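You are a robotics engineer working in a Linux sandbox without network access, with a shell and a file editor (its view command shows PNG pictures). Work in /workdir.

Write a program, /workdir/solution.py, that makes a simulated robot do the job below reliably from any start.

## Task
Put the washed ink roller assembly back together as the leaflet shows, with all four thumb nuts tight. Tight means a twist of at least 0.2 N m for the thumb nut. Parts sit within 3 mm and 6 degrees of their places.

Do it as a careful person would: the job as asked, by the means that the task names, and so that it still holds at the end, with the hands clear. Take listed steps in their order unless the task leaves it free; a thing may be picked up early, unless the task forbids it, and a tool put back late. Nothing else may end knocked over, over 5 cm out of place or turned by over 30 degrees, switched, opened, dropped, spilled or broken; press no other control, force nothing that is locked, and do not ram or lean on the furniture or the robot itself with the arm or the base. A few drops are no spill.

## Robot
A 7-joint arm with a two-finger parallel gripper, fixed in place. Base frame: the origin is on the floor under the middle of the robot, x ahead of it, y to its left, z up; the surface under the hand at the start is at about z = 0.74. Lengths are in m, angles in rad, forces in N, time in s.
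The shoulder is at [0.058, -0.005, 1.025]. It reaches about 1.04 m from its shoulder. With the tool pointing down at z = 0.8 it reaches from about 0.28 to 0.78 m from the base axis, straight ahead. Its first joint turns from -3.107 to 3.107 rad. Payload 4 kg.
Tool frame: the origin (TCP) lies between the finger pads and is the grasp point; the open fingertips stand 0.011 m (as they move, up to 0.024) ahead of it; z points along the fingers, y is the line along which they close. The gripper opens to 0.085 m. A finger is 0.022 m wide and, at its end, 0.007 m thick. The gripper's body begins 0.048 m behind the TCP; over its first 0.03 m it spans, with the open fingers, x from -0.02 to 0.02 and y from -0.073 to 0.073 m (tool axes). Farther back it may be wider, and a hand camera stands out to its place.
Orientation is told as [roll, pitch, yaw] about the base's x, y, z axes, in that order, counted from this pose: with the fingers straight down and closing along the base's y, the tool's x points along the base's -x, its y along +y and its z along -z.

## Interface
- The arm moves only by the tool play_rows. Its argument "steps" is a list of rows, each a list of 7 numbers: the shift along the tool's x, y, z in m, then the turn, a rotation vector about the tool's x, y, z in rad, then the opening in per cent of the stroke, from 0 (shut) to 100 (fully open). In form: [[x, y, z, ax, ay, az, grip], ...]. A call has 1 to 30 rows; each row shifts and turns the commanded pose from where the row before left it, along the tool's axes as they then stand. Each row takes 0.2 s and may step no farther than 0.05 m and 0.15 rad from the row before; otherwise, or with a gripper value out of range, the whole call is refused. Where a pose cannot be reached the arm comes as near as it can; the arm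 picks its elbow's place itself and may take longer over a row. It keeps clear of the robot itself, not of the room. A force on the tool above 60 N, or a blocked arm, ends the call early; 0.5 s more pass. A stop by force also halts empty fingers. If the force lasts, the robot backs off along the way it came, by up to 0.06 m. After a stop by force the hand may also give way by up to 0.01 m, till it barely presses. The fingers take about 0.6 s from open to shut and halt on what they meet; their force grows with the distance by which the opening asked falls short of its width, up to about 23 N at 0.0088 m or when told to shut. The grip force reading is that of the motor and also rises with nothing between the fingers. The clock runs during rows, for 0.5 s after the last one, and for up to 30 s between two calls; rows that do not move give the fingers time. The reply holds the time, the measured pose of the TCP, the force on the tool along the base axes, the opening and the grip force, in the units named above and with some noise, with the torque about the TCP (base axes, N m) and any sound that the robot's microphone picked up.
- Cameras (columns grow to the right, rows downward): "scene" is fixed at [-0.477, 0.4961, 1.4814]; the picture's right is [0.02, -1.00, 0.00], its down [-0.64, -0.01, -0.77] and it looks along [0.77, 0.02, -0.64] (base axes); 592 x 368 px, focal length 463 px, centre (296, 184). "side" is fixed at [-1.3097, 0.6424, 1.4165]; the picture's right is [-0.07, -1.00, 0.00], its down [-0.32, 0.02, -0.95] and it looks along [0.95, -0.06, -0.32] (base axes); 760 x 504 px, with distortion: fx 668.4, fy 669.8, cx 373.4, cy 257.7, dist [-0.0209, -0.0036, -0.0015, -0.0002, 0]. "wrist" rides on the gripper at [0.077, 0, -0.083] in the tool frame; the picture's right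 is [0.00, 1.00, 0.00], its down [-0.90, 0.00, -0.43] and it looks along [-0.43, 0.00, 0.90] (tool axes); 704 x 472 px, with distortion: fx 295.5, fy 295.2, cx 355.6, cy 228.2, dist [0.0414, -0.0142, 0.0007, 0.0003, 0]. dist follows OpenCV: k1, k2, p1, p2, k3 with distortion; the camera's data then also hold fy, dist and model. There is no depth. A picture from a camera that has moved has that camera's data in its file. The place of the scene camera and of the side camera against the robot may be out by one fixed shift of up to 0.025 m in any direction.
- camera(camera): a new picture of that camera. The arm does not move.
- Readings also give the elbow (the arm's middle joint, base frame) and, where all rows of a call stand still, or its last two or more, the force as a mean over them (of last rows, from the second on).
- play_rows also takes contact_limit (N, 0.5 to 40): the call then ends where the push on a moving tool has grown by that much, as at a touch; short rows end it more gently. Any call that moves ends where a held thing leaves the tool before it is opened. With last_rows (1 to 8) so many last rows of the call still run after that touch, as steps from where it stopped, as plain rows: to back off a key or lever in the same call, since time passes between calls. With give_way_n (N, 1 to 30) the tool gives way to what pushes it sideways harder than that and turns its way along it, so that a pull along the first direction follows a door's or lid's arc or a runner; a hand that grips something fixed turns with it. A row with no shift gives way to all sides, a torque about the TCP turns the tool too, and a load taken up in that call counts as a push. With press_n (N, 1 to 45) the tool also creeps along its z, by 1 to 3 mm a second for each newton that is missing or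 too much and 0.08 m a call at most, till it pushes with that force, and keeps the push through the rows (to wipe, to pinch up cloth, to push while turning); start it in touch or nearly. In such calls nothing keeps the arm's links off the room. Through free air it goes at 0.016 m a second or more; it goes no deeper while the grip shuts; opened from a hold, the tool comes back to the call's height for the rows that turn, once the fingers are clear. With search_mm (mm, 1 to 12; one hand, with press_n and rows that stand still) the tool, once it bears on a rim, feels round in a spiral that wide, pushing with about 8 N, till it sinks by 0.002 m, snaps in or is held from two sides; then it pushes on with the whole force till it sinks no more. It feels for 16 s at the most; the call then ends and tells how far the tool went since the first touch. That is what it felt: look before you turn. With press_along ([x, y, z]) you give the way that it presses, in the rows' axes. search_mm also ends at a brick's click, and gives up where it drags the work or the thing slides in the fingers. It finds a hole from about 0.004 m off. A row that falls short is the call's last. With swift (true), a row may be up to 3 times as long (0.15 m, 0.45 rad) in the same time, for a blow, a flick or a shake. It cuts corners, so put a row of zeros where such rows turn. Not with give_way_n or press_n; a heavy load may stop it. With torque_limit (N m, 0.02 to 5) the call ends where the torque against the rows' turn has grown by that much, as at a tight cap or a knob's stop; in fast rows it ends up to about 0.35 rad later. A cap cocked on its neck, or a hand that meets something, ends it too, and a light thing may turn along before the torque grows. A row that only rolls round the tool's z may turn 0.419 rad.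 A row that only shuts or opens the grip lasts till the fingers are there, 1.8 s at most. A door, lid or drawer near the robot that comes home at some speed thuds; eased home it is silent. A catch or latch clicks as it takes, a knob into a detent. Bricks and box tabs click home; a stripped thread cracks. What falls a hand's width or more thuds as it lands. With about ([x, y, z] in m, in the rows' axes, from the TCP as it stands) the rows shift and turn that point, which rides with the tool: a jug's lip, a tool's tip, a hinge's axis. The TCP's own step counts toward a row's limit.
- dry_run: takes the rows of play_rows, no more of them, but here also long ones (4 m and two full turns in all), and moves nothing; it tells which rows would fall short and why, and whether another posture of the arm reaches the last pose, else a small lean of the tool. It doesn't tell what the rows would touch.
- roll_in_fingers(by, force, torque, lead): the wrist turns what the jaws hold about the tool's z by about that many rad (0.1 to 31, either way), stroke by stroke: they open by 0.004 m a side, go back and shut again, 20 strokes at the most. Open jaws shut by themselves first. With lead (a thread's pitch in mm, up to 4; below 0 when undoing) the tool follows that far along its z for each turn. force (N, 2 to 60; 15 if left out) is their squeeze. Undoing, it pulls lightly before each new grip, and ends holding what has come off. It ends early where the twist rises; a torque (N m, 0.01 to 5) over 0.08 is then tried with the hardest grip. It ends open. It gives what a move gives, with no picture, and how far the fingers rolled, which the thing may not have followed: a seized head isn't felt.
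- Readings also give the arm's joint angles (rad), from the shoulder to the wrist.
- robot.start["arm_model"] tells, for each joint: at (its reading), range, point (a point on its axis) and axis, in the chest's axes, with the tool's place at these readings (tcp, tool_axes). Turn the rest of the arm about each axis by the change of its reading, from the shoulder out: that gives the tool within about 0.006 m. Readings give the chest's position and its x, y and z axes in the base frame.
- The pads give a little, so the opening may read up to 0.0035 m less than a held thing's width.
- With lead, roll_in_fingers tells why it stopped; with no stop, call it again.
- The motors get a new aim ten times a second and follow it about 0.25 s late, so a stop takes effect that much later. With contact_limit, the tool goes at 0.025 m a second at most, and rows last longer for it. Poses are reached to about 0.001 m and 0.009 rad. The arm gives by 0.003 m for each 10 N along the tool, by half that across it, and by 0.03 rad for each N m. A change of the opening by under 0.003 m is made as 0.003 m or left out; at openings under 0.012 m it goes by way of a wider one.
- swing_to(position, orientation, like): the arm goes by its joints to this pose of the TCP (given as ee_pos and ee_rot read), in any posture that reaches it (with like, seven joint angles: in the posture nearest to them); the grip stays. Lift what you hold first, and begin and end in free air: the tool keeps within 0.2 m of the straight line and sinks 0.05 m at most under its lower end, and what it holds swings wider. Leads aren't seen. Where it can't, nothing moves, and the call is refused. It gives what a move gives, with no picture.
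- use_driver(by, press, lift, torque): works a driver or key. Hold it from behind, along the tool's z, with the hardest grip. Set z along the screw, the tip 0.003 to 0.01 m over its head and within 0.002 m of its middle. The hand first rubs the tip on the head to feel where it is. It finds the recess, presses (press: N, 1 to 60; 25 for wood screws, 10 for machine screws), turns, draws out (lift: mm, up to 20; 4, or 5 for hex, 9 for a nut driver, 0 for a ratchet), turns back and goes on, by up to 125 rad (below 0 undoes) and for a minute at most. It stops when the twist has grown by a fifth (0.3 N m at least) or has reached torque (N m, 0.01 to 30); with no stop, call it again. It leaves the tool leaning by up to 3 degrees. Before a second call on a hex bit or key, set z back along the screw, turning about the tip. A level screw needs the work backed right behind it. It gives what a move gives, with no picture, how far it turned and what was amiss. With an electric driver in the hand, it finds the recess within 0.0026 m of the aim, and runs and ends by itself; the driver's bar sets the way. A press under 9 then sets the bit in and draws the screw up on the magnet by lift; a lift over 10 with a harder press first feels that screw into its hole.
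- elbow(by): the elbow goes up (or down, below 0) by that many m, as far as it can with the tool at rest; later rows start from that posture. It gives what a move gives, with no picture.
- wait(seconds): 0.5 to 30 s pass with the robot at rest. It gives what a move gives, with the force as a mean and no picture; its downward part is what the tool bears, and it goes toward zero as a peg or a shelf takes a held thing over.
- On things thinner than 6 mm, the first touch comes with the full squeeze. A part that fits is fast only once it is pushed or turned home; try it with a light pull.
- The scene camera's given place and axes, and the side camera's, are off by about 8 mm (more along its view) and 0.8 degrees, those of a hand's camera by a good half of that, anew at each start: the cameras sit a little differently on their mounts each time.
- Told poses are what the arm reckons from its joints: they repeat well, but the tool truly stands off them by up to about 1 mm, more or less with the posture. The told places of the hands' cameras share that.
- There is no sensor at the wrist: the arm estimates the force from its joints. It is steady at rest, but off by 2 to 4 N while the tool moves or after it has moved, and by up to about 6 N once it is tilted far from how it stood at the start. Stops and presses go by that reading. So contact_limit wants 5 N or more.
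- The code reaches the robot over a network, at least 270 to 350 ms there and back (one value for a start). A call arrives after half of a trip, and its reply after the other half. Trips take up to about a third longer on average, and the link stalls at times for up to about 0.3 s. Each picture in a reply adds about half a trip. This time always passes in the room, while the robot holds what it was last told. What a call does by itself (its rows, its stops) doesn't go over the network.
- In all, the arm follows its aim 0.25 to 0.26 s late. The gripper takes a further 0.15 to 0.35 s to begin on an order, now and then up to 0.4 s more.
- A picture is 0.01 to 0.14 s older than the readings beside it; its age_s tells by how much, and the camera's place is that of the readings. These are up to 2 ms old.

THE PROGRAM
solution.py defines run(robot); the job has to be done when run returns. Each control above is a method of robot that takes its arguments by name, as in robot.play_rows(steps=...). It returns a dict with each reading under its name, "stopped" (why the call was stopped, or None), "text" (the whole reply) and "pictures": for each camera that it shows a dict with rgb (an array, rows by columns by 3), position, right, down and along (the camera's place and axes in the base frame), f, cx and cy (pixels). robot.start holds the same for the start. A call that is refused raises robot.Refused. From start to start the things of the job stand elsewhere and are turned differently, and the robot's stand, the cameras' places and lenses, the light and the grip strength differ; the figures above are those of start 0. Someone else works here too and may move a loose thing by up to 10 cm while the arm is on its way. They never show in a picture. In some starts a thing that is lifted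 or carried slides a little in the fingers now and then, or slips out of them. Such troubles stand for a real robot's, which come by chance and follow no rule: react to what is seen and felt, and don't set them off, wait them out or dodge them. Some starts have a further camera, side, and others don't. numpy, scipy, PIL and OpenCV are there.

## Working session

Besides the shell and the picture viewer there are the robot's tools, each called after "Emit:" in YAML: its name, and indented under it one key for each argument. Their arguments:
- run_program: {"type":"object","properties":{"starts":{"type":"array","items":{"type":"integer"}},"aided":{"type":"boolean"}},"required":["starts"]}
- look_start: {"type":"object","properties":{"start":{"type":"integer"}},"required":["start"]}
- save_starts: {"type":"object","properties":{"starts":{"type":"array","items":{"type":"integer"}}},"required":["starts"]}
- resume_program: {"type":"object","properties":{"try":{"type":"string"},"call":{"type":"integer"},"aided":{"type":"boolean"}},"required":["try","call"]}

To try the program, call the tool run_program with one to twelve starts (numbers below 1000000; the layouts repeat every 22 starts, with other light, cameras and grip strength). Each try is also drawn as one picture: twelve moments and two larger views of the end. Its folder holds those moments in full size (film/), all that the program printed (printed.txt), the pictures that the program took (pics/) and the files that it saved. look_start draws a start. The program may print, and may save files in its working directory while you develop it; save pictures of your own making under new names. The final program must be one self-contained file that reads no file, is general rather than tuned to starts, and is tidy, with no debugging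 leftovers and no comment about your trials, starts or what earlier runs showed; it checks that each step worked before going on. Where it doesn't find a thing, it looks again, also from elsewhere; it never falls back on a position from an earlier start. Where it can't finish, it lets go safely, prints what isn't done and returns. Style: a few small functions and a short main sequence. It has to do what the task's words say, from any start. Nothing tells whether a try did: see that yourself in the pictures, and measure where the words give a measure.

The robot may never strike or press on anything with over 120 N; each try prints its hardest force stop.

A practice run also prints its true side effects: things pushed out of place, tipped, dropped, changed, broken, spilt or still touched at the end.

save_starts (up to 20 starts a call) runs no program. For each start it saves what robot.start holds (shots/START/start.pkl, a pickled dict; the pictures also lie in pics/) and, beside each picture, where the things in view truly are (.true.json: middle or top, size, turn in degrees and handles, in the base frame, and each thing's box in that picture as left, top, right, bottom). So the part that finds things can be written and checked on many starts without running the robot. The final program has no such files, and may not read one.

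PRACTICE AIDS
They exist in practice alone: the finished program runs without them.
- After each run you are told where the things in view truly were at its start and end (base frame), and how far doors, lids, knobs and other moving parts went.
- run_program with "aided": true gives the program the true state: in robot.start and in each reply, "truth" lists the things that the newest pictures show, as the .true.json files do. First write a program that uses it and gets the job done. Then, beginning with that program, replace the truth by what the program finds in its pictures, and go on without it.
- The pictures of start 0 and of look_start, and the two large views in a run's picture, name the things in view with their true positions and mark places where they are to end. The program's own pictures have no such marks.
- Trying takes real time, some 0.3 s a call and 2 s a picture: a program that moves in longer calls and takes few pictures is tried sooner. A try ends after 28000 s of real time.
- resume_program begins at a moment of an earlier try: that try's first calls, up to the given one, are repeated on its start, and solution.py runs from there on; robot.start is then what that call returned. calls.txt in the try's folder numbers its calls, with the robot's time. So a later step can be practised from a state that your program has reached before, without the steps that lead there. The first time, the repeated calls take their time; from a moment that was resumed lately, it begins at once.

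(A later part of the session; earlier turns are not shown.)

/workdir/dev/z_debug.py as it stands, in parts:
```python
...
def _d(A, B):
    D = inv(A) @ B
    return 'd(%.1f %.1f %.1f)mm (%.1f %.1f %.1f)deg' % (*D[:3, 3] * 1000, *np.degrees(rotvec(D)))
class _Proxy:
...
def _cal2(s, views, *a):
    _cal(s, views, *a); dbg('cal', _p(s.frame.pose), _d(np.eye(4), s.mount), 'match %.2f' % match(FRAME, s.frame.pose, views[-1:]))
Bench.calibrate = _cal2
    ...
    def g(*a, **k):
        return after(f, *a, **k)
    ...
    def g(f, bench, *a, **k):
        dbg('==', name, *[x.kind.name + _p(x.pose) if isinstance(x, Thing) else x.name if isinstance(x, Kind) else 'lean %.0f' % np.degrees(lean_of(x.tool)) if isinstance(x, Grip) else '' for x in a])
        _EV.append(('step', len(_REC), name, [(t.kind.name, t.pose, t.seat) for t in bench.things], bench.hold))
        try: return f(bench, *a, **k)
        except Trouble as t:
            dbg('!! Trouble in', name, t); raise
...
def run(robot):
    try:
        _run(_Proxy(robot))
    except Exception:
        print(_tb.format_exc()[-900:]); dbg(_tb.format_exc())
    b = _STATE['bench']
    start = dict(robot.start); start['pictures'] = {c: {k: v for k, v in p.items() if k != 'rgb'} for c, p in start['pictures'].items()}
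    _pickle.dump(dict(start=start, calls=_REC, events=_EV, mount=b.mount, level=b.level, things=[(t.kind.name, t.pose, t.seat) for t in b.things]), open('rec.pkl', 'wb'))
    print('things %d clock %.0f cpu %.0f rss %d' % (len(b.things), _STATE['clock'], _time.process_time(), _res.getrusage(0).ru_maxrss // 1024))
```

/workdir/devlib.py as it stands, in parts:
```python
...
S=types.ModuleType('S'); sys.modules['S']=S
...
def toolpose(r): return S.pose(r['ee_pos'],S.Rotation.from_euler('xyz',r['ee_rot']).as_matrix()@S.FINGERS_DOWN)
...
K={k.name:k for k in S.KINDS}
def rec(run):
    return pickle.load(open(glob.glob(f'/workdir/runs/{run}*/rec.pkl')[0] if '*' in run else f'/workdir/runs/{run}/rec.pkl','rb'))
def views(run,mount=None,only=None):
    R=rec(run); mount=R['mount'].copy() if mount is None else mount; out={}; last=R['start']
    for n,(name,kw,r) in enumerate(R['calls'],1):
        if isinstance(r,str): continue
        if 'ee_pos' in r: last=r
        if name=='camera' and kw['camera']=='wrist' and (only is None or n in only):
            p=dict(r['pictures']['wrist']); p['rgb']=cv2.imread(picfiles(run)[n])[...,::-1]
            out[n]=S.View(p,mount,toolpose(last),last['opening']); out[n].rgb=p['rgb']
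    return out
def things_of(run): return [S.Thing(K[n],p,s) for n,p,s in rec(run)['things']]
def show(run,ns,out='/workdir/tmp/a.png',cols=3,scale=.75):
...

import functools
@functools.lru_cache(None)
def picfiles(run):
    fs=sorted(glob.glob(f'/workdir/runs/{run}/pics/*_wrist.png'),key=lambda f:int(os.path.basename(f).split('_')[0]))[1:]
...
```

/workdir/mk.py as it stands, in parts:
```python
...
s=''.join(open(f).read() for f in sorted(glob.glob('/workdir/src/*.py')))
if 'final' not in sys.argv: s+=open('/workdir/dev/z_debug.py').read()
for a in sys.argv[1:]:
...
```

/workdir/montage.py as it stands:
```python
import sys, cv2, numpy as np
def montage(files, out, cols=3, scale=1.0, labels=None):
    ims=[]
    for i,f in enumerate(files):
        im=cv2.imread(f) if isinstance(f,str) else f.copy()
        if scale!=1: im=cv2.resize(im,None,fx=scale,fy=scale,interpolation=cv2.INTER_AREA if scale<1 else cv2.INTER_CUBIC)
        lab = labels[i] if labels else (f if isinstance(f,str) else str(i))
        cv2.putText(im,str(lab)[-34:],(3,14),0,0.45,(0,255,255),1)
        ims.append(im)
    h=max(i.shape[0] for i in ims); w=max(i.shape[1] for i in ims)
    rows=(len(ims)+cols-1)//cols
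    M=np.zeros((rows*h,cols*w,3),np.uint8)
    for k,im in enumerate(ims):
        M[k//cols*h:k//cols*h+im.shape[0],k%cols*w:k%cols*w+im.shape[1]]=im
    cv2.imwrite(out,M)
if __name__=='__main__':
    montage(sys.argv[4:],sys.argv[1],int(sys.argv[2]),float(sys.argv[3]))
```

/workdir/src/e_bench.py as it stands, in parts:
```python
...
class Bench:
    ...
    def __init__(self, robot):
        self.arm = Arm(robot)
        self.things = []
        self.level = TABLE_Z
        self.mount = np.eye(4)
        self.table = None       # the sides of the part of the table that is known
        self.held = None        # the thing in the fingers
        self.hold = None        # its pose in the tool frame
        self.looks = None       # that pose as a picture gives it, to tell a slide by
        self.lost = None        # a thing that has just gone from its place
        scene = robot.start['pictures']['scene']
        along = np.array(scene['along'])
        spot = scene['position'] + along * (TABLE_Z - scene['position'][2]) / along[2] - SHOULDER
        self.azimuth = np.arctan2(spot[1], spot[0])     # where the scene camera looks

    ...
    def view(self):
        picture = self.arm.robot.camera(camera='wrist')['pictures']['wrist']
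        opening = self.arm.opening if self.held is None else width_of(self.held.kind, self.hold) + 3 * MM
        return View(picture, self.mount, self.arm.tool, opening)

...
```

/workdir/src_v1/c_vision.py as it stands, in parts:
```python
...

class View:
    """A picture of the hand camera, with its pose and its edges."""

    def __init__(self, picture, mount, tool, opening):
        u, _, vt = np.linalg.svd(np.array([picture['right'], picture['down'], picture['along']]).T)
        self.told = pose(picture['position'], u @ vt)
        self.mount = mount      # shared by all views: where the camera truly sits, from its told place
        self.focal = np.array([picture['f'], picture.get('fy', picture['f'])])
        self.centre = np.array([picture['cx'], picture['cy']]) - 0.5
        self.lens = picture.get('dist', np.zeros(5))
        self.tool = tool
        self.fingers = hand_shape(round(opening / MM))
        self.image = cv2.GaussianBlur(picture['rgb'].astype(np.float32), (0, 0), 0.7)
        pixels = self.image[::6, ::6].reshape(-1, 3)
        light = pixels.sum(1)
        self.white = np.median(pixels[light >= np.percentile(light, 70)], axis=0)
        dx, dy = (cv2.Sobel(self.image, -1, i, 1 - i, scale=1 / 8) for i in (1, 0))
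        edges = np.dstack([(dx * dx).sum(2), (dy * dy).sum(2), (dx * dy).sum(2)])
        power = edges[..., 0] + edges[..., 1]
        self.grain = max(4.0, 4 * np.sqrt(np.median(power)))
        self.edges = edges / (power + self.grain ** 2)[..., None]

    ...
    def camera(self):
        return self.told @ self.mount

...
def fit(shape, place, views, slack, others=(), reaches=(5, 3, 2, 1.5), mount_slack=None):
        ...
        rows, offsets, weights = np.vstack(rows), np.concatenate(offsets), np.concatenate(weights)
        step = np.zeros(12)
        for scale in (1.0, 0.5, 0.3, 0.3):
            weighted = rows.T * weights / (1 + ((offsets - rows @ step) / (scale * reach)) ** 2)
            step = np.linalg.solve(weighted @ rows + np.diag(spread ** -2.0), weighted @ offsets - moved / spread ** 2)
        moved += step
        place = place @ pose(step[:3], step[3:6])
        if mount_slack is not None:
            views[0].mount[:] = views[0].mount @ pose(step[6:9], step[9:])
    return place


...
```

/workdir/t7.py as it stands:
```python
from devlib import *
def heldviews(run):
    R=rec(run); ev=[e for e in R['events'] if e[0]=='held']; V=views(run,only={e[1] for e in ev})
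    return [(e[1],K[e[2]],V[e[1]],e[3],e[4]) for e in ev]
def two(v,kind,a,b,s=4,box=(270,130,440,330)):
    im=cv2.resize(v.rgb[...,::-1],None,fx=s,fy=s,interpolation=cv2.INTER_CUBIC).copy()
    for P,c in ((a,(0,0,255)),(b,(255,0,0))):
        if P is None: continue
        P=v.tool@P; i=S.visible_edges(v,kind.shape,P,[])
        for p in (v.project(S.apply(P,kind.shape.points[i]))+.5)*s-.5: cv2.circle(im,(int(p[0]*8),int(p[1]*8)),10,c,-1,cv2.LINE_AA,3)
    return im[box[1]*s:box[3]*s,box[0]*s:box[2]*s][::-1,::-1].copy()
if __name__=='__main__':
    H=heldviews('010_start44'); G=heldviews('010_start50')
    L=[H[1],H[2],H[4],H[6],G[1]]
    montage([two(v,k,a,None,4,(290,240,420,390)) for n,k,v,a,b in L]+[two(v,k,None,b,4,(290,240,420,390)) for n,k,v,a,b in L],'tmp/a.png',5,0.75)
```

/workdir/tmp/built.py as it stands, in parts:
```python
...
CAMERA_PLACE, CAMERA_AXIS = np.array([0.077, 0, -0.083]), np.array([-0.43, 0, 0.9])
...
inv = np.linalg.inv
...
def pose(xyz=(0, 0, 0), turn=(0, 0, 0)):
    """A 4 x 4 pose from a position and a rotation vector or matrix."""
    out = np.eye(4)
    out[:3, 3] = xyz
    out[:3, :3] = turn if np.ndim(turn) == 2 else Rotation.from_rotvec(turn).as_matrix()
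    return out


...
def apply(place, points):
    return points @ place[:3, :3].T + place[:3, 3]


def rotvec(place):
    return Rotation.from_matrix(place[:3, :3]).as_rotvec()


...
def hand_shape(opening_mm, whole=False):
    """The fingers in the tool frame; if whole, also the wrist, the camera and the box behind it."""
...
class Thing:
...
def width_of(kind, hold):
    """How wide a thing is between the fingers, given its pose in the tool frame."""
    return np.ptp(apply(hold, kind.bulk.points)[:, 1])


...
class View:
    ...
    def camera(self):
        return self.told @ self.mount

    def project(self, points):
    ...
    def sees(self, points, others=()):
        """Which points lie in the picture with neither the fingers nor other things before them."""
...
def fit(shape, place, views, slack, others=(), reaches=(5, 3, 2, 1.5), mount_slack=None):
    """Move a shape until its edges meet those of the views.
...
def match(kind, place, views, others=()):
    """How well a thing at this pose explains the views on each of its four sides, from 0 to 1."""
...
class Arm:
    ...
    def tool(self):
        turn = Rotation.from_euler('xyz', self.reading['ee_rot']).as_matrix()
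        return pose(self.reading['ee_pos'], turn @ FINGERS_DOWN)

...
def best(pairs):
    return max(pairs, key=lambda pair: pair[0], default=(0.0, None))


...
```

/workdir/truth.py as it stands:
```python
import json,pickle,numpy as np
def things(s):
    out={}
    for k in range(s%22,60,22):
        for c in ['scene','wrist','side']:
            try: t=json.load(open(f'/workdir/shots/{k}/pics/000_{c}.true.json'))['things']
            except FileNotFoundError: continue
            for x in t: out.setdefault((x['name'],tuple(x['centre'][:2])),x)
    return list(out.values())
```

```bash
cd /workdir && grep -A10 -m1 '^48 play' runs/011_start64/trace.txt | cut -c1-220; echo; grep -A8 -m1 '^41 play' runs/011_start33/trace.txt | cut -c1-220; echo; grep -A22 -m1 '== tighten' runs/011_start57/trace.txt | cut -c1-330; echo; grep -B8 -A3 'not where\|not found again' runs/011_start44/trace.txt | cut -c1-200 | head -50
```

```text
48 play_rows 8 {'contact_limit': 7} t131 [0.4355 0.5708 0.7718] F [-0.2, -0.3, 1.7] Mz 0.16 op 76.4 q3,7 0.09 1.37 elb 1.19  
   # feel short 0.1 d(0.4 0.3 -0.1)mm (0.0 0.1 -0.3)deg
49 play_rows 1  t133 [0.4346 0.5702 0.7719] F [-3.2, -3.1, 2.8] Mz -0.01 op 68.1 q3,7 0.09 1.37 elb 1.19  ['mean force: [-2.12, -2.25, 1.96]']
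50 play_rows 20  t136 [0.413  0.5394 0.7783] F [-14.2, -17.5, 11.6] Mz -0.12 op 15.1 q3,7 0.08 1.37 elb 1.23 stopped in row 10: the held thing left the tool; the commanded pose is now the measured one 
51 play_rows 1  t139 [0.4096 0.5358 0.7784] F [0.2, 0.5, 0.1] Mz 0.07 op 76.4 q3,7 0.08 1.37 elb 1.23  ['mean force: [0.32, 0.64, 0.25]']
52 play_rows 6  t141 [0.4182 0.5449 0.8657] F [-0.3, -0.2, 0.5] Mz 0.14 op 76.4 q3,7 0.07 1.36 elb 1.26  
53 camera {'camera': 'wrist'}
54 play_rows 6  t143 [0.3539 0.5764 0.9693] F [-0.2, -0.6, 0.1] Mz 0.08 op 76.4 q3,7 0.03 1.41 elb 1.28  
55 camera {'camera': 'wrist'}
56 play_rows 14  t147 [0.4257 0.5595 0.978 ] F [-0.2, -0.9, 0.2] Mz 0.14 op 76.4 q3,7 0.32 0.13 elb 1.32  
57 camera {'camera': 'wrist'}

41 play_rows 8 {'contact_limit': 7} t114 [0.46   0.5543 0.7713] F [-1.5, 0.4, -1.2] Mz 0.06 op 76.8 q3,7 -0.20 1.18 elb 1.19  
   # feel short -0.8 d(-0.3 0.4 0.8)mm (0.0 -0.1 0.2)deg
42 play_rows 1  t116 [0.459  0.5534 0.772 ] F [-4.2, -2.5, -0.9] Mz -0.09 op 68.0 q3,7 -0.20 1.19 elb 1.18  ['mean force: [-2.79, -1.56, -0.32]']
43 play_rows 20  t119 [0.4419 0.5299 0.7777] F [-16.0, -15.9, 12.1] Mz -0.24 op 30.7 q3,7 -0.21 1.19 elb 1.22 stopped in row 10: the held thing left the tool; the commanded pose is now the measured one 
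44 play_rows 1  t122 [0.4323 0.5231 0.7775] F [-1.9, 2.2, -0.9] Mz -0.01 op 76.8 q3,7 -0.21 1.17 elb 1.22  ['mean force: [-1.39, 1.94, -0.57]', "out of reach, approached as far as the arm can: row 1 (row 1: the arm can't
45 play_rows 7  t124 [0.447  0.5351 0.8642] F [-1.6, 2.3, -0.2] Mz 0.01 op 76.8 q3,7 -0.22 1.20 elb 1.24  
46 camera {'camera': 'wrist'}
47 play_rows 6  t127 [0.3789 0.5668 0.9681] F [-0.7, 0.7, -1.0] Mz 0.03 op 76.5 q3,7 -0.27 1.31 elb 1.27  
48 camera {'camera': 'wrist'}

   # == tighten thumb nut(0.4418 0.4510 0.8323 y40.4)
205 play_rows 1  t498 [0.4414 0.4514 0.8605] F [-0.7, 0.9, -2.3] Mz -0.09 op 35.6 q3,7 -0.10 -0.22 elb 1.31  
206 roll_in_fingers 0 {'by': 31, 'force': 15, 'torque': 0.35, 'lead': 1.0} t561 [0.4431 0.4523 0.8588] F [-0.5, 3.0, -2.2] Mz -0.01 op 38.3 q3,7 0.57 -2.82 elb 1.29  ['mean force: [-0.49, 3.09, -2.12]', 'fingers rolled: 15.533', 'strokes: 6']
207 roll_in_fingers 0 {'by': 31, 'force': 15, 'torque': 0.35, 'lead': 1.0} t634 [0.4434 0.4526 0.8567] F [-0.3, -0.3, -1.0] Mz -0.14 op 38.0 q3,7 0.57 -2.82 elb 1.29  ['mean force: [-0.29, -0.28, -0.99]', 'fingers rolled: 15.708', 'strokes: 6']
208 roll_in_fingers 0 {'by': 31, 'force': 15, 'torque': 0.35, 'lead': 1.0} t690 [0.4428 0.4522 0.8564] F [-0.2, 2.1, -1.5] Mz -0.02 op 36.3 q3,7 -0.10 -0.44 elb 1.31 the twist at the wrist rose to the torque asked for ['mean force: [-0.14, 2.25, -1.54]', 'fingers rolled: 6.475', 'strokes: 6']
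209 play_rows 1  t691 [0.4427 0.4522 0.8564] F [-0.2, 2.2, -1.6] Mz -0.03 op 36.3 q3,7 -0.10 -0.44 elb 1.31  ['mean force: [-0.19, 2.17, -1.53]']
210 play_rows 4  t693 [0.4422 0.4516 0.9065] F [0.5, 0.2, -1.6] Mz -0.03 op 36.3 q3,7 -0.10 -0.43 elb 1.32  
211 camera {'camera': 'wrist'}
   # frame (0.3522 0.4696 0.7393 y130.3) d(0.3 0.2 -0.0)mm (0.0 -0.0 -0.1)deg match 0.42 TRUE base[1.8 2.4 0.5] tool[ 2.7 -1.2 -0.5] tilt 0
   # checked thumb nut TRUE base[1.5 2.  0.7] tool[ 2.3 -1.1 -0.7] tilt 0
   # == fit_part thumb nut 
   # == pick thumb nut(0.0860 0.8060 0.7393 y-0.5) lean 20
212 play_rows 19  t698 [0.0861 0.7801 0.8301] F [-2.5, -0.4, -2.8] Mz 0.04 op 36.3 q3,7 -0.27 -0.10 elb 1.21  
213 camera {'camera': 'wrist'}
   # see thumb nut (0.0864 0.8054 0.7393 y-1.1) d(0.4 -0.6 -0.0)mm (-0.0 -0.0 -0.6)deg match 0.67
214 play_rows 7 {'contact_limit': 7} t703 [0.0871 0.8021 0.7701] F [-0.5, -2.1, -0.9] Mz 0.11 op 36.3 q3,7 -0.26 -0.09 elb 1.16  
   # feel short 0.5 d(0.9 0.8 -0.2)mm (0.1 -0.0 0.1)deg
215 play_rows 1  t704 [0.0872 0.8019 0.7701] F [-0.7, -1.6, -0.9] Mz 0.09 op 24.1 q3,7 -0.26 -0.09 elb 1.16  ['mean force: [-0.59, -1.86, -0.85]']
216 camera {'camera': 'wrist'}
   # gripped thumb nut looks (-4.7 -0.6 3.8) turn -6.8 match 0.53 TRUE base[-0.2  2.7  0.7] tool[ 2.7 -0.3  0.2] tilt 0
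217 play_rows 4  t706 [0.0866 0.8015 0.8001] F [1.4, 1.4, -2.4] Mz -0.01 op 24.1 q3,7 -0.26 -0.09 elb 1.17  
   # == set_down 
218 play_rows 13  t710 [0.0983 0.6559 0.7995] F [-0.7, 0.5, -0.3] Mz 0.08 op 24.1 q3,7 -0.24 -0.16 elb 1.29  

138 camera {'camera': 'wrist'}
   # frame (0.3781 0.4527 0.7401 y-32.9) d(0.1 0.1 -0.0)mm (0.0 0.0 0.1)deg match 0.57 TRUE base[ 1.9  1.3 -0.3] tool[ 0.9 -2.1  0.3] tilt 0
   # checked rubber roller TRUE base[ 2.1  0.9 -0.1] tool[ 1.3 -1.9  0.1] tilt 9
   # == fit_part copper roller 
   # == pick copper roller(0.6008 0.3518 0.7691 y132.0) lean 0
139 play_rows 12  t363 [0.6013 0.3522 0.8501] F [-0.7, -1.8, 0.1] Mz -0.15 op 39.9 q3,7 0.52 -1.18 elb 1.25  
140 camera {'camera': 'wrist'}
   # see copper roller (0.6008 0.3518 0.7691 y132.0) d(-0.0 -0.0 0.0)mm (-0.0 0.0 -0.0)deg match 0.10
   # !! Trouble in pick the copper roller is not where it was
141 play_rows 26  t370 [0.5758 0.3971 0.9285] F [0.3, -0.4, -0.7] Mz -0.18 op 85.3 q3,7 -0.06 1.40 elb 1.28  
142 camera {'camera': 'wrist'}
143 play_rows 25  t376 [0.6314 0.311  0.9258] F [-0.9, -1.6, -0.6] Mz -0.12 op 85.3 q3,7 0.49 -1.25 elb 1.26  
```

```bash
cd /workdir && python - <<'E'
def sub(f,a,b,cnt=1):
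    s=open(f).read(); assert a in s,(f,a); open(f,'w').write(s.replace(a,b,cnt))
c='src/c_vision.py'
sub(c,'''class View:
    """A picture of the hand camera, with its pose and its edges."""

    def __init__(self, picture, mount, tool, opening):
        u, _, vt = np.linalg.svd(np.array([picture['right'], picture['down'], picture['along']]).T)
        self.told = pose(picture['position'], u @ vt)
        self.mount = mount      # shared by all views: where the camera truly sits, from its told place
''','''def told_pose(picture):
    u, _, vt = np.linalg.svd(np.array([picture['right'], picture['down'], picture['along']]).T)
    return pose(picture['position'], u @ vt)


class Mount:
    """How the hand camera sits on the tool, and how its told pose differs from the tool's readings."""

    def __init__(self, picture, tool):
        self.shift = pose(apply(tool, CAMERA_PLACE) - picture['position'])
        self.told = inv(tool) @ self.shift @ told_pose(picture)
        self.true = self.told.copy()

    def tool_at(self, picture):
        return self.shift @ told_pose(picture) @ inv(self.told)


class View:
    """A picture of the hand camera, with its pose and its edges."""

    def __init__(self, picture, mount, opening):
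        self.mount, self.tool = mount, mount.tool_at(picture)
''')
sub(c,"        self.tool = tool\n","")
sub(c,"return self.told @ self.mount","return self.tool @ self.mount.true")
sub(c,"views[0].mount[:] = views[0].mount @ pose(step[6:9], step[9:])","views[0].mount.true = views[0].mount.true @ pose(step[6:9], step[9:])")
e='src/e_bench.py'
sub(e,"self.mount = np.eye(4)","self.mount = Mount(robot.start['pictures']['wrist'], self.arm.tool)")
sub(e,"View(picture, self.mount, self.arm.tool, opening)","View(picture, self.mount, opening)")
sub('dev/z_debug.py',"_d(np.eye(4), s.mount)","_d(s.mount.told, s.mount.true)")
sub('dev/z_debug.py',"mount=b.mount,","mount=inv(b.mount.told) @ b.mount.true, fixed=True,")
sub('devlib.py',"R=rec(run); mount=R['mount'].copy() if mount is None else mount; out={}; last=R['start']","R=rec(run); mount=mount_of(run) if mount is None else mount; out={}; last=R['start']")
sub('devlib.py',"out[n]=S.View(p,mount,toolpose(last),last['opening']); out[n].rgb=p['rgb']","out[n]=S.View(p,mount,last['opening']); out[n].rgb=p['rgb']; out[n].truth=r.get('truth')")
sub('devlib.py',"def things_of(run): return [S.Thing(K[n],p,s) for n,p,s in rec(run)['things']]","""def mount_of(run):
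    R=rec(run); m=S.Mount(R['start']['pictures']['wrist'],toolpose(R['start'])); m.true=m.told@R['mount']; return m
def mk_things(run,lst):
    sh=np.eye(4) if rec(run).get('fixed') else mount_of(run).shift
    sh=S.pose(sh[:3,3]*(1,1,0))
    return [S.Thing(K[n],sh@p,s) for n,p,s in lst]
def things_of(run): return mk_things(run,rec(run)['things'])""")
sub('devlib.py',"def rec(run):","import functools\n@functools.lru_cache(None)\ndef rec(run):")
E
cat > t9.py <<'E'
from t7 import *
def pairs(run):
    R=rec(run); out=[]; g=None
    for e in R['events']:
        if e[0]=='gripped': g=e
        if e[0]=='held' and g is not None: out.append((K[e[2]],g[1],e[1],g[3])); g=None
    V=views(run,only={n for o in out for n in o[1:3]}); res=[]
    for k,a,b,h in out:
        for n in (a,b): V[n].fingers=S.hand_shape(round(S.width_of(k,h)*1000)+3)
        if not R.get('fixed'):
            h=h.copy(); h[0,3]+=(mount_of(run).shift[:3,3]*(1,1,0))@V[a].tool[:3,0]
        tr=[]
        for n in (a,b):
            T=V[n].tool; x=min([x for x in V[n].truth or [] if x['name']==k.name],key=lambda x:np.linalg.norm(x['centre']-T[:3,3]),default=None)
            tr.append(S.apply(S.inv(T),np.array(x['centre']))*1000 if x else np.full(3,np.nan))
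        res.append((k,V[a],V[b],h,tr[1]-tr[0],a))
    return res
if __name__=='__main__':
    ims=[]
    for s in (26,57,44):
        for k,a,b,h,tr,n in pairs(f'011_start{s}'):
            if k is S.NUT and abs(tr).max()<20: ims+=[two(a,k,h,None,4,(305,205,405,305)),two(b,k,h,None,4,(305,205,405,305))]
    montage(ims[:16],'tmp/a.png',4,0.8)
E
python t9.py
```

```text
(no output)
```

View /workdir/tmp/a.png

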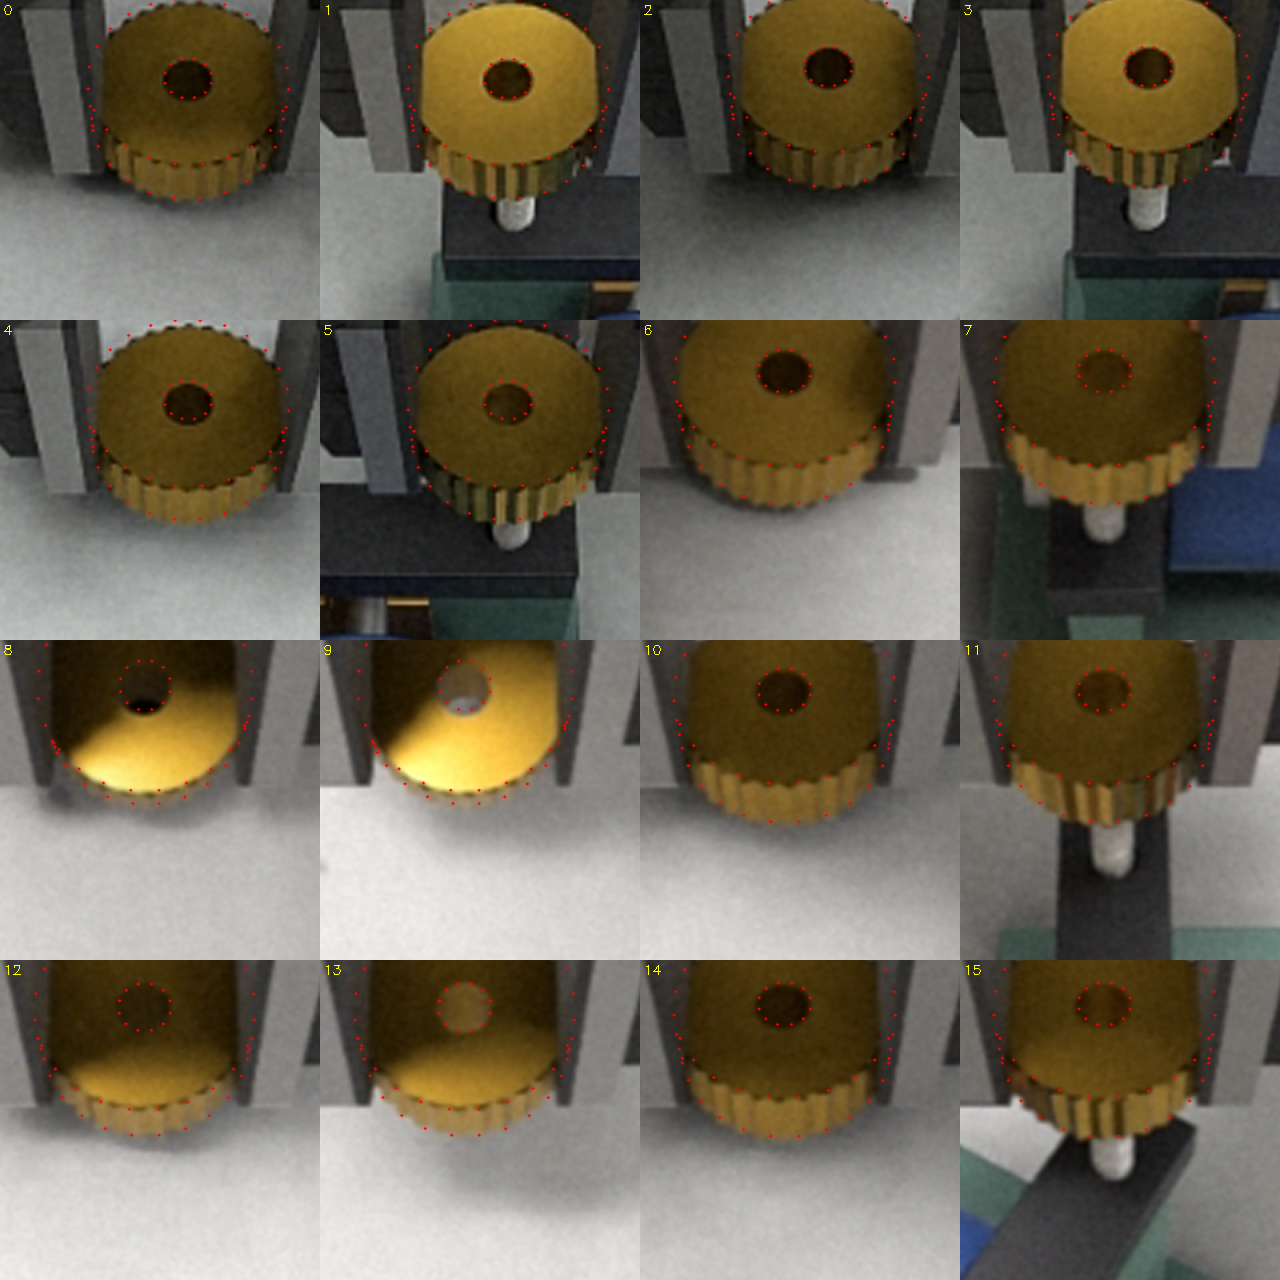

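```bash
cd /workdir && cat > t10.py <<'E'
from t9 import *
import itertools
MM=.001
def rf(kind,hold,view,slack):
    # slack in tool frame: x,y,z,turn about y
    return None
def fit_tool(kind,hold,v,slack,reaches=(6,4,3,2,1.5)):
    R=np.abs(hold[:3,:3].T)>0.7
    p=S.fit(kind.shape,v.tool@hold,[v],np.r_[R@slack[:3],R@slack[3:]],(),reaches)
    return S.match(kind,p,[v]),S.inv(v.tool)@p
for s in (26,50,57,44):
    for k,a,b,h,tr,n in pairs(f'011_start{s}'):
        if abs(tr).max()>20: continue
        if k is S.NUT: b.fingers=S.hand_shape(23)
        A=S.best(fit_tool(k,S.pose((0,0,z))@h,b,np.array([0,MM,3*MM,0,0,.005])) for z in (0,.004,.008))
        B=S.best(fit_tool(k,S.pose((x,0,z),(0,t,0))@h,b,np.array([3*MM,MM,3*MM,0,.1,.005])) for x,z,t in itertools.product((0,-.004,.004),(0,.004),(0,-.15,.15)))
        f=lambda o:'%.2f (%4.1f %4.1f %4.1f) %4.1f'%(o[0],*(o[1][:3,3]-h[:3,3]*(1,0,1))*1000,np.degrees(S.rotvec(o[1]@S.inv(h))[1]))
        print(s,k.name[:3],'true (%4.1f %4.1f)'%(tr[0],tr[2]),'A',f(A),'B',f(B),'%.2f'%(B[0]-A[0]))
E
python t10.py
```

```text
26 dri true ( 0.6 -0.2) A 0.58 ( 0.0 -0.4  1.2) -0.0 B 0.65 (-0.7 -0.4  1.9) -0.3 0.07
26 bro true (-0.7  0.4) A 0.63 (-0.4 -0.2  1.6)  0.0 B 0.64 (-0.3 -0.2  1.6)  0.3 0.01
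26 bro true (-0.1  0.7) A 0.52 (-0.0 -0.0  0.9)  0.0 B 0.55 (-0.9 -0.1  2.1)  0.2 0.03
26 bro true (-1.2  0.3) A 0.59 ( 0.0 -0.2  1.0)  0.0 B 0.60 (-0.9 -0.2  2.1) -0.1 0.01
26 bro true ( 0.3  4.1) A 0.52 (-0.0 -0.1  3.9)  0.0 B 0.55 (-1.1 -0.1  5.5)  0.2 0.03
26 nyl true (-0.7 -0.6) A 0.57 (-0.0 -0.2  0.5)  0.0 B 0.61 (-1.0 -0.3  1.7) -0.1 0.04
26 nyl true (-0.1 -0.5) A 0.53 (-1.3 -0.3  3.5) -0.0 B 0.54 (-0.3 -0.2  2.1) -0.2 0.02
26 nyl true (-0.2  3.6) A 0.60 (-0.0 -0.2  4.9)  0.0 B 0.63 (-0.7 -0.2  6.1)  0.2 0.03
26 rub true (-0.4 -0.0) A 0.47 ( 0.0 -0.3  1.3) -0.0 B 0.50 ( 0.4 -0.2  0.7) -0.6 0.03
26 rub true ( 4.3  1.9) A 0.33 (-0.0 -0.1  2.2)  0.0 B 0.60 ( 4.7 -0.1  2.5) -0.3 0.26
26 cop true (-0.1  0.6) A 0.55 (-0.0 -0.2  0.3) -0.0 B 0.57 ( 0.3 -0.1  0.2) -0.0 0.03
26 kee true ( 0.1 -0.6) A 0.63 (-0.0 -0.2  0.9)  0.0 B 0.65 (-0.3 -0.2  1.0)  0.2 0.02
26 kee true ( 0.3  0.1) A 0.68 (-0.0 -0.2  1.1) -0.0 B 0.70 (-0.2 -0.2  1.9) -0.8 0.02
26 thu true ( 0.7 -0.4) A 0.57 (-0.0  0.0  0.6)  0.0 B 0.64 (-0.3 -0.1  1.9)  2.8 0.07
26 thu true (-0.5  0.4) A 0.59 (-0.0 -0.1  0.4)  0.0 B 0.69 (-1.6 -0.2  2.8)  0.6 0.10
26 thu true ( 0.1  0.0) A 0.52 (-0.0 -0.1  1.4)  0.0 B 0.54 (-0.2 -0.3  2.1)  1.5 0.02
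50 dri true ( 0.7  0.0) A 0.54 ( 0.0  0.1  0.9) -0.0 B 0.61 (-0.7 -0.0  1.5) -0.6 0.07
50 bro true (-1.4  0.4) A 0.59 (-0.0  0.1  1.2)  0.0 B 0.64 (-1.1  0.1  3.0)  0.7 0.05
50 bro true (-0.5  0.2) A 0.62 (-0.0  0.3  1.2)  0.0 B 0.65 (-0.9  0.2  2.3)  0.2 0.04
50 bro true ( 0.4 -0.1) A 0.56 (-0.0  0.2  0.7)  0.0 B 0.60 (-1.3  0.2  2.2) -0.0 0.04
57 dri true ( 0.5 -0.3) A 0.69 ( 0.0  0.1  0.7) -0.0 B 0.70 (-0.2  0.1  1.0) -0.3 0.01
57 bro true (-0.9 -0.2) A 0.52 (-0.0  0.2  0.5)  0.0 B 0.55 (-0.7  0.2  1.7)  0.7 0.02
57 bro true ( 1.5  0.4) A 0.48 (-0.0  0.3  1.2)  0.0 B 0.50 (-0.6  0.3  2.3)  1.0 0.03
57 bro true ( 0.0 -0.1) A 0.55 (-0.0  0.2  1.1)  0.0 B 0.58 (-0.5  0.2  2.3)  1.0 0.03
57 bro true ( 0.0  0.5) A 0.44 (-0.0  0.2  0.7)  0.0 B 0.54 (-1.6  0.2  2.6)  0.1 0.09
57 nyl true ( 0.9  0.1) A 0.65 (-0.0  0.2  1.0)  0.0 B 0.65 ( 0.1  0.2  1.1)  0.3 -0.00
57 nyl true (-0.1  1.2) A 0.48 (-0.1  0.0  3.8)  0.0 B 0.48 ( 0.2  0.0  3.4)  0.1 0.01
57 nyl true ( 0.5  0.3) A 0.63 (-0.0  0.1  0.4)  0.0 B 0.66 (-0.7  0.2  1.5)  0.4 0.04
57 rub true (-0.1 -0.5) A 0.49 (-0.0  0.1  0.4) -0.0 B 0.59 ( 0.8  0.1  0.4) -0.5 0.10
57 rub true ( 0.4  0.6) A 0.58 ( 0.0  0.2  0.7)  0.0 B 0.61 ( 0.2  0.1  0.1)  0.5 0.04
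57 cop true ( 0.2  0.5) A 0.55 ( 0.0  0.1  0.8)  0.0 B 0.60 ( 0.2  0.1 -0.2)  0.9 0.05
57 kee true ( 1.2  1.2) A 0.53 ( 0.0  0.1  2.1) -0.0 B 0.60 (-0.3  0.2  3.0) -1.2 0.06
57 kee true ( 0.3 -0.6) A 0.59 (-0.0  0.2  0.3) -0.0 B 0.70 (-0.7  0.2  1.3) -0.6 0.11
57 thu true ( 0.1 -0.3) A 0.45 (-0.0  0.1  0.5)  0.0 B 0.47 ( 0.9  0.1 -0.1)  2.4 0.02
57 thu true (-0.9  0.1) A 0.52 (-0.8  0.2  2.1)  0.0 B 0.56 (-1.4  0.2  3.3)  1.4 0.04
57 thu true (-0.2  0.2) A 0.46 (-0.0  0.2  0.9)  0.0 B 0.47 ( 0.7  0.2  0.3)  1.9 0.01
57 thu true (-0.6  0.1) A 0.53 (-0.1  0.1  0.5)  0.0 B 0.59 (-1.5  0.2  2.7)  2.0 0.06
57 thu true (-0.3  0.6) A 0.51 (-0.0  0.1  0.7)  0.0 B 0.52 (-0.5  0.1  1.4)  0.3 0.01
44 dri true ( 0.3 -0.1) A 0.47 ( 0.0  0.3  2.1) -0.0 B 0.68 (-1.4  0.3  2.2) -0.5 0.21
44 bro true ( 0.6  0.1) A 0.47 (-0.0  0.1  1.4)  0.0 B 0.50 (-1.1  0.2  2.8)  0.4 0.03
44 bro true ( 0.1  0.4) A 0.48 ( 0.0  0.0  1.2)  0.0 B 0.51 (-1.1  0.2  2.8)  0.8 0.03
44 bro true (-0.1 -0.1) A 0.44 ( 0.0  0.2  1.3)  0.0 B 0.47 (-1.3  0.3  2.5) -0.2 0.02
44 bro true (-0.9  0.5) A 0.44 (-0.1  0.1  0.4)  0.0 B 0.47 (-1.0  0.2  2.0)  1.2 0.03
44 nyl true ( 0.3 -0.4) A 0.59 ( 0.0  0.2  1.5)  0.0 B 0.61 (-0.4  0.3  2.2)  0.3 0.02
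44 nyl true (-0.1  0.1) A 0.57 (-0.0  0.1  1.0)  0.0 B 0.58 (-0.2  0.1  1.4)  0.3 0.01
44 rub true ( 0.9  0.1) A 0.49 ( 0.0  0.2  1.5)  0.0 B 0.55 ( 0.6  0.1  1.0)  0.2 0.06
44 rub true (-0.6 -0.1) A 0.46 ( 0.0  0.2  1.3)  0.0 B 0.51 ( 0.7  0.2  1.1) -0.2 0.05
44 cop true (-0.3 -0.5) A 0.54 (-0.0  0.2  1.1)  0.0 B 0.55 ( 0.2  0.1  0.6)  0.5 0.01
44 kee true ( 1.2 -0.2) A 0.49 (-0.0  0.2  1.1) -0.0 B 0.50 ( 0.2  0.1  1.2) -0.3 0.02
44 kee true ( 0.9  0.5) A 0.45 ( 0.3 -0.1 -0.5) -0.0 B 0.64 ( 0.3  0.1  1.5) -0.7 0.19
44 kee true ( 0.9  0.1) A 0.48 (-0.0  0.2  1.2) -0.0 B 0.50 (-0.2  0.3  2.2) -0.8 0.01
44 thu true ( 0.2 -0.3) A 0.52 (-0.0  0.1  1.2)  0.0 B 0.52 (-0.9  0.2  2.1) -0.8 0.01
44 thu true ( 0.4  0.4) A 0.55 ( 0.0  0.2  1.9)  0.0 B 0.55 (-0.7  0.3  2.7) -0.1 0.00
44 thu true ( 0.1 -0.3) A 0.51 (-0.0  0.2  1.1)  0.0 B 0.52 (-1.0  0.2  2.2) -0.4 0.01
```

```bash
cd /workdir && python - <<'E'
from devlib import *
ims=[]
def crop(run,n,pt,h=45,s=4):
    v=views(run,only={n})[n]; c=v.project(np.array([pt]))[0].astype(int)
    im=v.rgb[max(c[1]-h,0):c[1]+h,max(c[0]-h,0):c[0]+h,::-1][::-1,::-1]
    return cv2.resize(im,None,fx=s,fy=s,interpolation=cv2.INTER_CUBIC) if im.size else np.zeros((9,9,3),np.uint8)
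ims+=[crop('011_start50',n,(0.412,0.271,0.753)) for n in (71,73)]
ims+=[crop('011_start64',n,(0.314,0.547,0.753)) for n in (55,57)]
run='011_start26'; V=views(run,only=set(range(225,300))); pt=np.array([[0.532,0.306,0.747]])
L=sorted((np.linalg.norm(v.camera[:3,3]-pt),n) for n,v in V.items() if v.sees(pt)[0]); print(L[:8])
ims+=[crop(run,n,pt[0],30,6) for _,n in L[:4]]
montage(ims,'tmp/a.png',4,0.9)
E
grep -A14 -m1 'grip shut on nothing' runs/011_start26/trace.txt | cut -c1-150 | head -5; grep -n 'thumb nut' runs/011_start26/trace.txt | cut -c1-140 | tail -12;  grep  'find thumb\|!!' runs/011_start44/trace.txt | cut -c1-240 | head -5; grep  'find thumb\|!!\|see thumb' runs/011_start57/trace.txt | cut -c1-240
```

```text
[(np.float64(0.2505881147014044), 256), (np.float64(0.270381546742082), 227), (np.float64(0.27058804138663617), 265), (np.float64(0.3453492477172915), 236), (np.float64(0.3831772541987772), 285), (np.float64(0.39480522169511717), 295), (np.float64(0.39583833700323945), 271), (np.float64(0.43095174468813124), 283)]
200 roll_in_fingers 0 {'by': 31, 'force': 15, 'torque': 0.35, 'lead': 1.0} t509 [0.4253 0.2612 0.8627] F [1.5, 0.4, 1.9] Mz -0.03 op 0.0 q3,7 0.29 0.5
201 play_rows 1  t511 [0.4253 0.2611 0.8627] F [1.4, 0.4, 0.7] Mz -0.02 op 36.0 q3,7 0.29 0.52 elb 1.38  ['mean force: [1.34, 0.34, 0.94]']
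   # !! Trouble in tighten the nut did not come tight: the grip shut on nothing
   # == pick thumb nut(0.7272 0.0742 0.7395 y0.7) lean 0
202 play_rows 17  t515 [0.727  0.0744 0.8323] F [0.9, -0.7, -0.6] Mz -0.09 op 36.0 q3,7 0.46 0.09 elb 1.22  
432:   # see thumb nut (0.7970 0.2278 0.7395 y1.1) d(-0.8 0.2 -0.0)mm (0.0 0.0 1.4)deg match 0.69
437:   # gripped thumb nut looks (-0.0 1.6 1.0) turn 1.2 match 0.49 TRUE base[-265.3   78.7    0.5] tool[-183.4 -204.3  -34.3] tilt 180
442:   # held thumb nut shift (0.0 -0.2 -0.0) turn 0.0 match 0.28 still 0.28 TRUE base[-183.7  237.5  -30.7] tool[-187.1 -236.8   -1.6] tilt
448:   # see thumb nut (0.7175 0.0680 0.7395 y-0.3) d(1.0 0.1 -0.0)mm (0.0 -0.0 -0.3)deg match 0.69
449:   # == pick thumb nut(0.7175 0.0680 0.7395 y-0.3) lean 0
452:   # see thumb nut (0.7176 0.0679 0.7395 y0.4) d(0.1 -0.1 -0.0)mm (-0.0 -0.0 0.7)deg match 0.66
457:   # gripped thumb nut looks (-0.5 1.0 1.0) turn -0.3 match 0.54 TRUE base[-185.6  238.     0.5] tool[-185.2 -238.3   -1. ] tilt 180
462:   # held thumb nut shift (-0.1 -0.2 -0.6) turn 1.9 match 0.53 still 0.29 TRUE base[   3.3  -53.7 -112. ] tool[-34.   41.6 112.1] tilt 1
467:   # == tighten thumb nut(0.5297 0.3597 0.8325 y43.7)
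476:   # checked thumb nut TRUE base[  2.2 -53.8 -86.5] tool[-12.5  51.9  86.7] tilt 180
477:   # == fit_part thumb nut 
670:   # !! Trouble in fit_part the thumb nut could not be fitted
   # find thumb nut [('(0.7130 0.1033 0.7401 y0.0)', 0.7), ('(0.7068 0.2510 0.7401 y0.3)', 0.68), ('(0.0557 0.5427 0.7401 y0.8)', 0.65), ('(-0.0137 0.6275 0.7401 y0.3)', 0.63)] cpu 1.4
   # !! Trouble in pick the copper roller is not where it was
   # !! Trouble in fit_part the thumb nut could not be fitted
   # find thumb nut [('(0.0860 0.8060 0.7393 y-0.5)', 0.69), ('(0.7299 0.2621 0.7393 y0.6)', 0.68), ('(-0.0212 0.7307 0.7393 y-0.2)', 0.63), ('(0.4049 0.1413 0.7393 y1.0)', 0.6)] cpu 1.4
   # !! Trouble in pick the copper roller is not where it was
   # see thumb nut (0.4038 0.1410 0.7393 y1.3) d(-1.1 -0.2 -0.0)mm (-0.0 -0.0 0.3)deg match 0.68
   # see thumb nut (0.0864 0.8054 0.7393 y-1.1) d(0.4 -0.6 -0.0)mm (-0.0 -0.0 -0.6)deg match 0.67
   # see thumb nut (0.0970 0.6598 0.7393 y90.0) d(0.9 0.2 -0.0)mm (-0.0 0.0 0.0)deg match 0.66
   # see thumb nut (0.0970 0.6597 0.7393 y89.5) d(-0.2 -0.1 -0.0)mm (-0.0 0.0 -0.5)deg match 0.72
   # see thumb nut (0.7295 0.2617 0.7393 y-0.2) d(-0.3 -0.4 -0.0)mm (0.0 -0.0 -0.8)deg match 0.64
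   # see thumb nut (0.2522 0.3735 0.7393 y120.0) d(0.0 0.0 0.0)mm (0.0 0.0 -0.0)deg match 0.00
   # !! Trouble in set_down the thumb nut is not where it was
   # find thumb nut [('(0.2492 0.3779 0.7393 y0.7)', 0.66)] cpu 0.1
   # see thumb nut (0.2493 0.3777 0.7393 y0.4) d(0.2 -0.3 -0.0)mm (-0.0 0.0 -0.3)deg match 0.72
   # see thumb nut (-0.0205 0.7309 0.7393 y-1.1) d(0.7 0.2 -0.0)mm (0.0 -0.0 -0.8)deg match 0.69
   # see thumb nut (-0.0063 0.6565 0.7393 y89.2) d(-0.1 -0.1 -0.0)mm (0.0 -0.0 -0.8)deg match 0.67
   # see thumb nut (-0.0062 0.6567 0.7393 y88.7) d(0.2 -0.1 -0.0)mm (-0.0 0.0 -0.4)deg match 0.74
```

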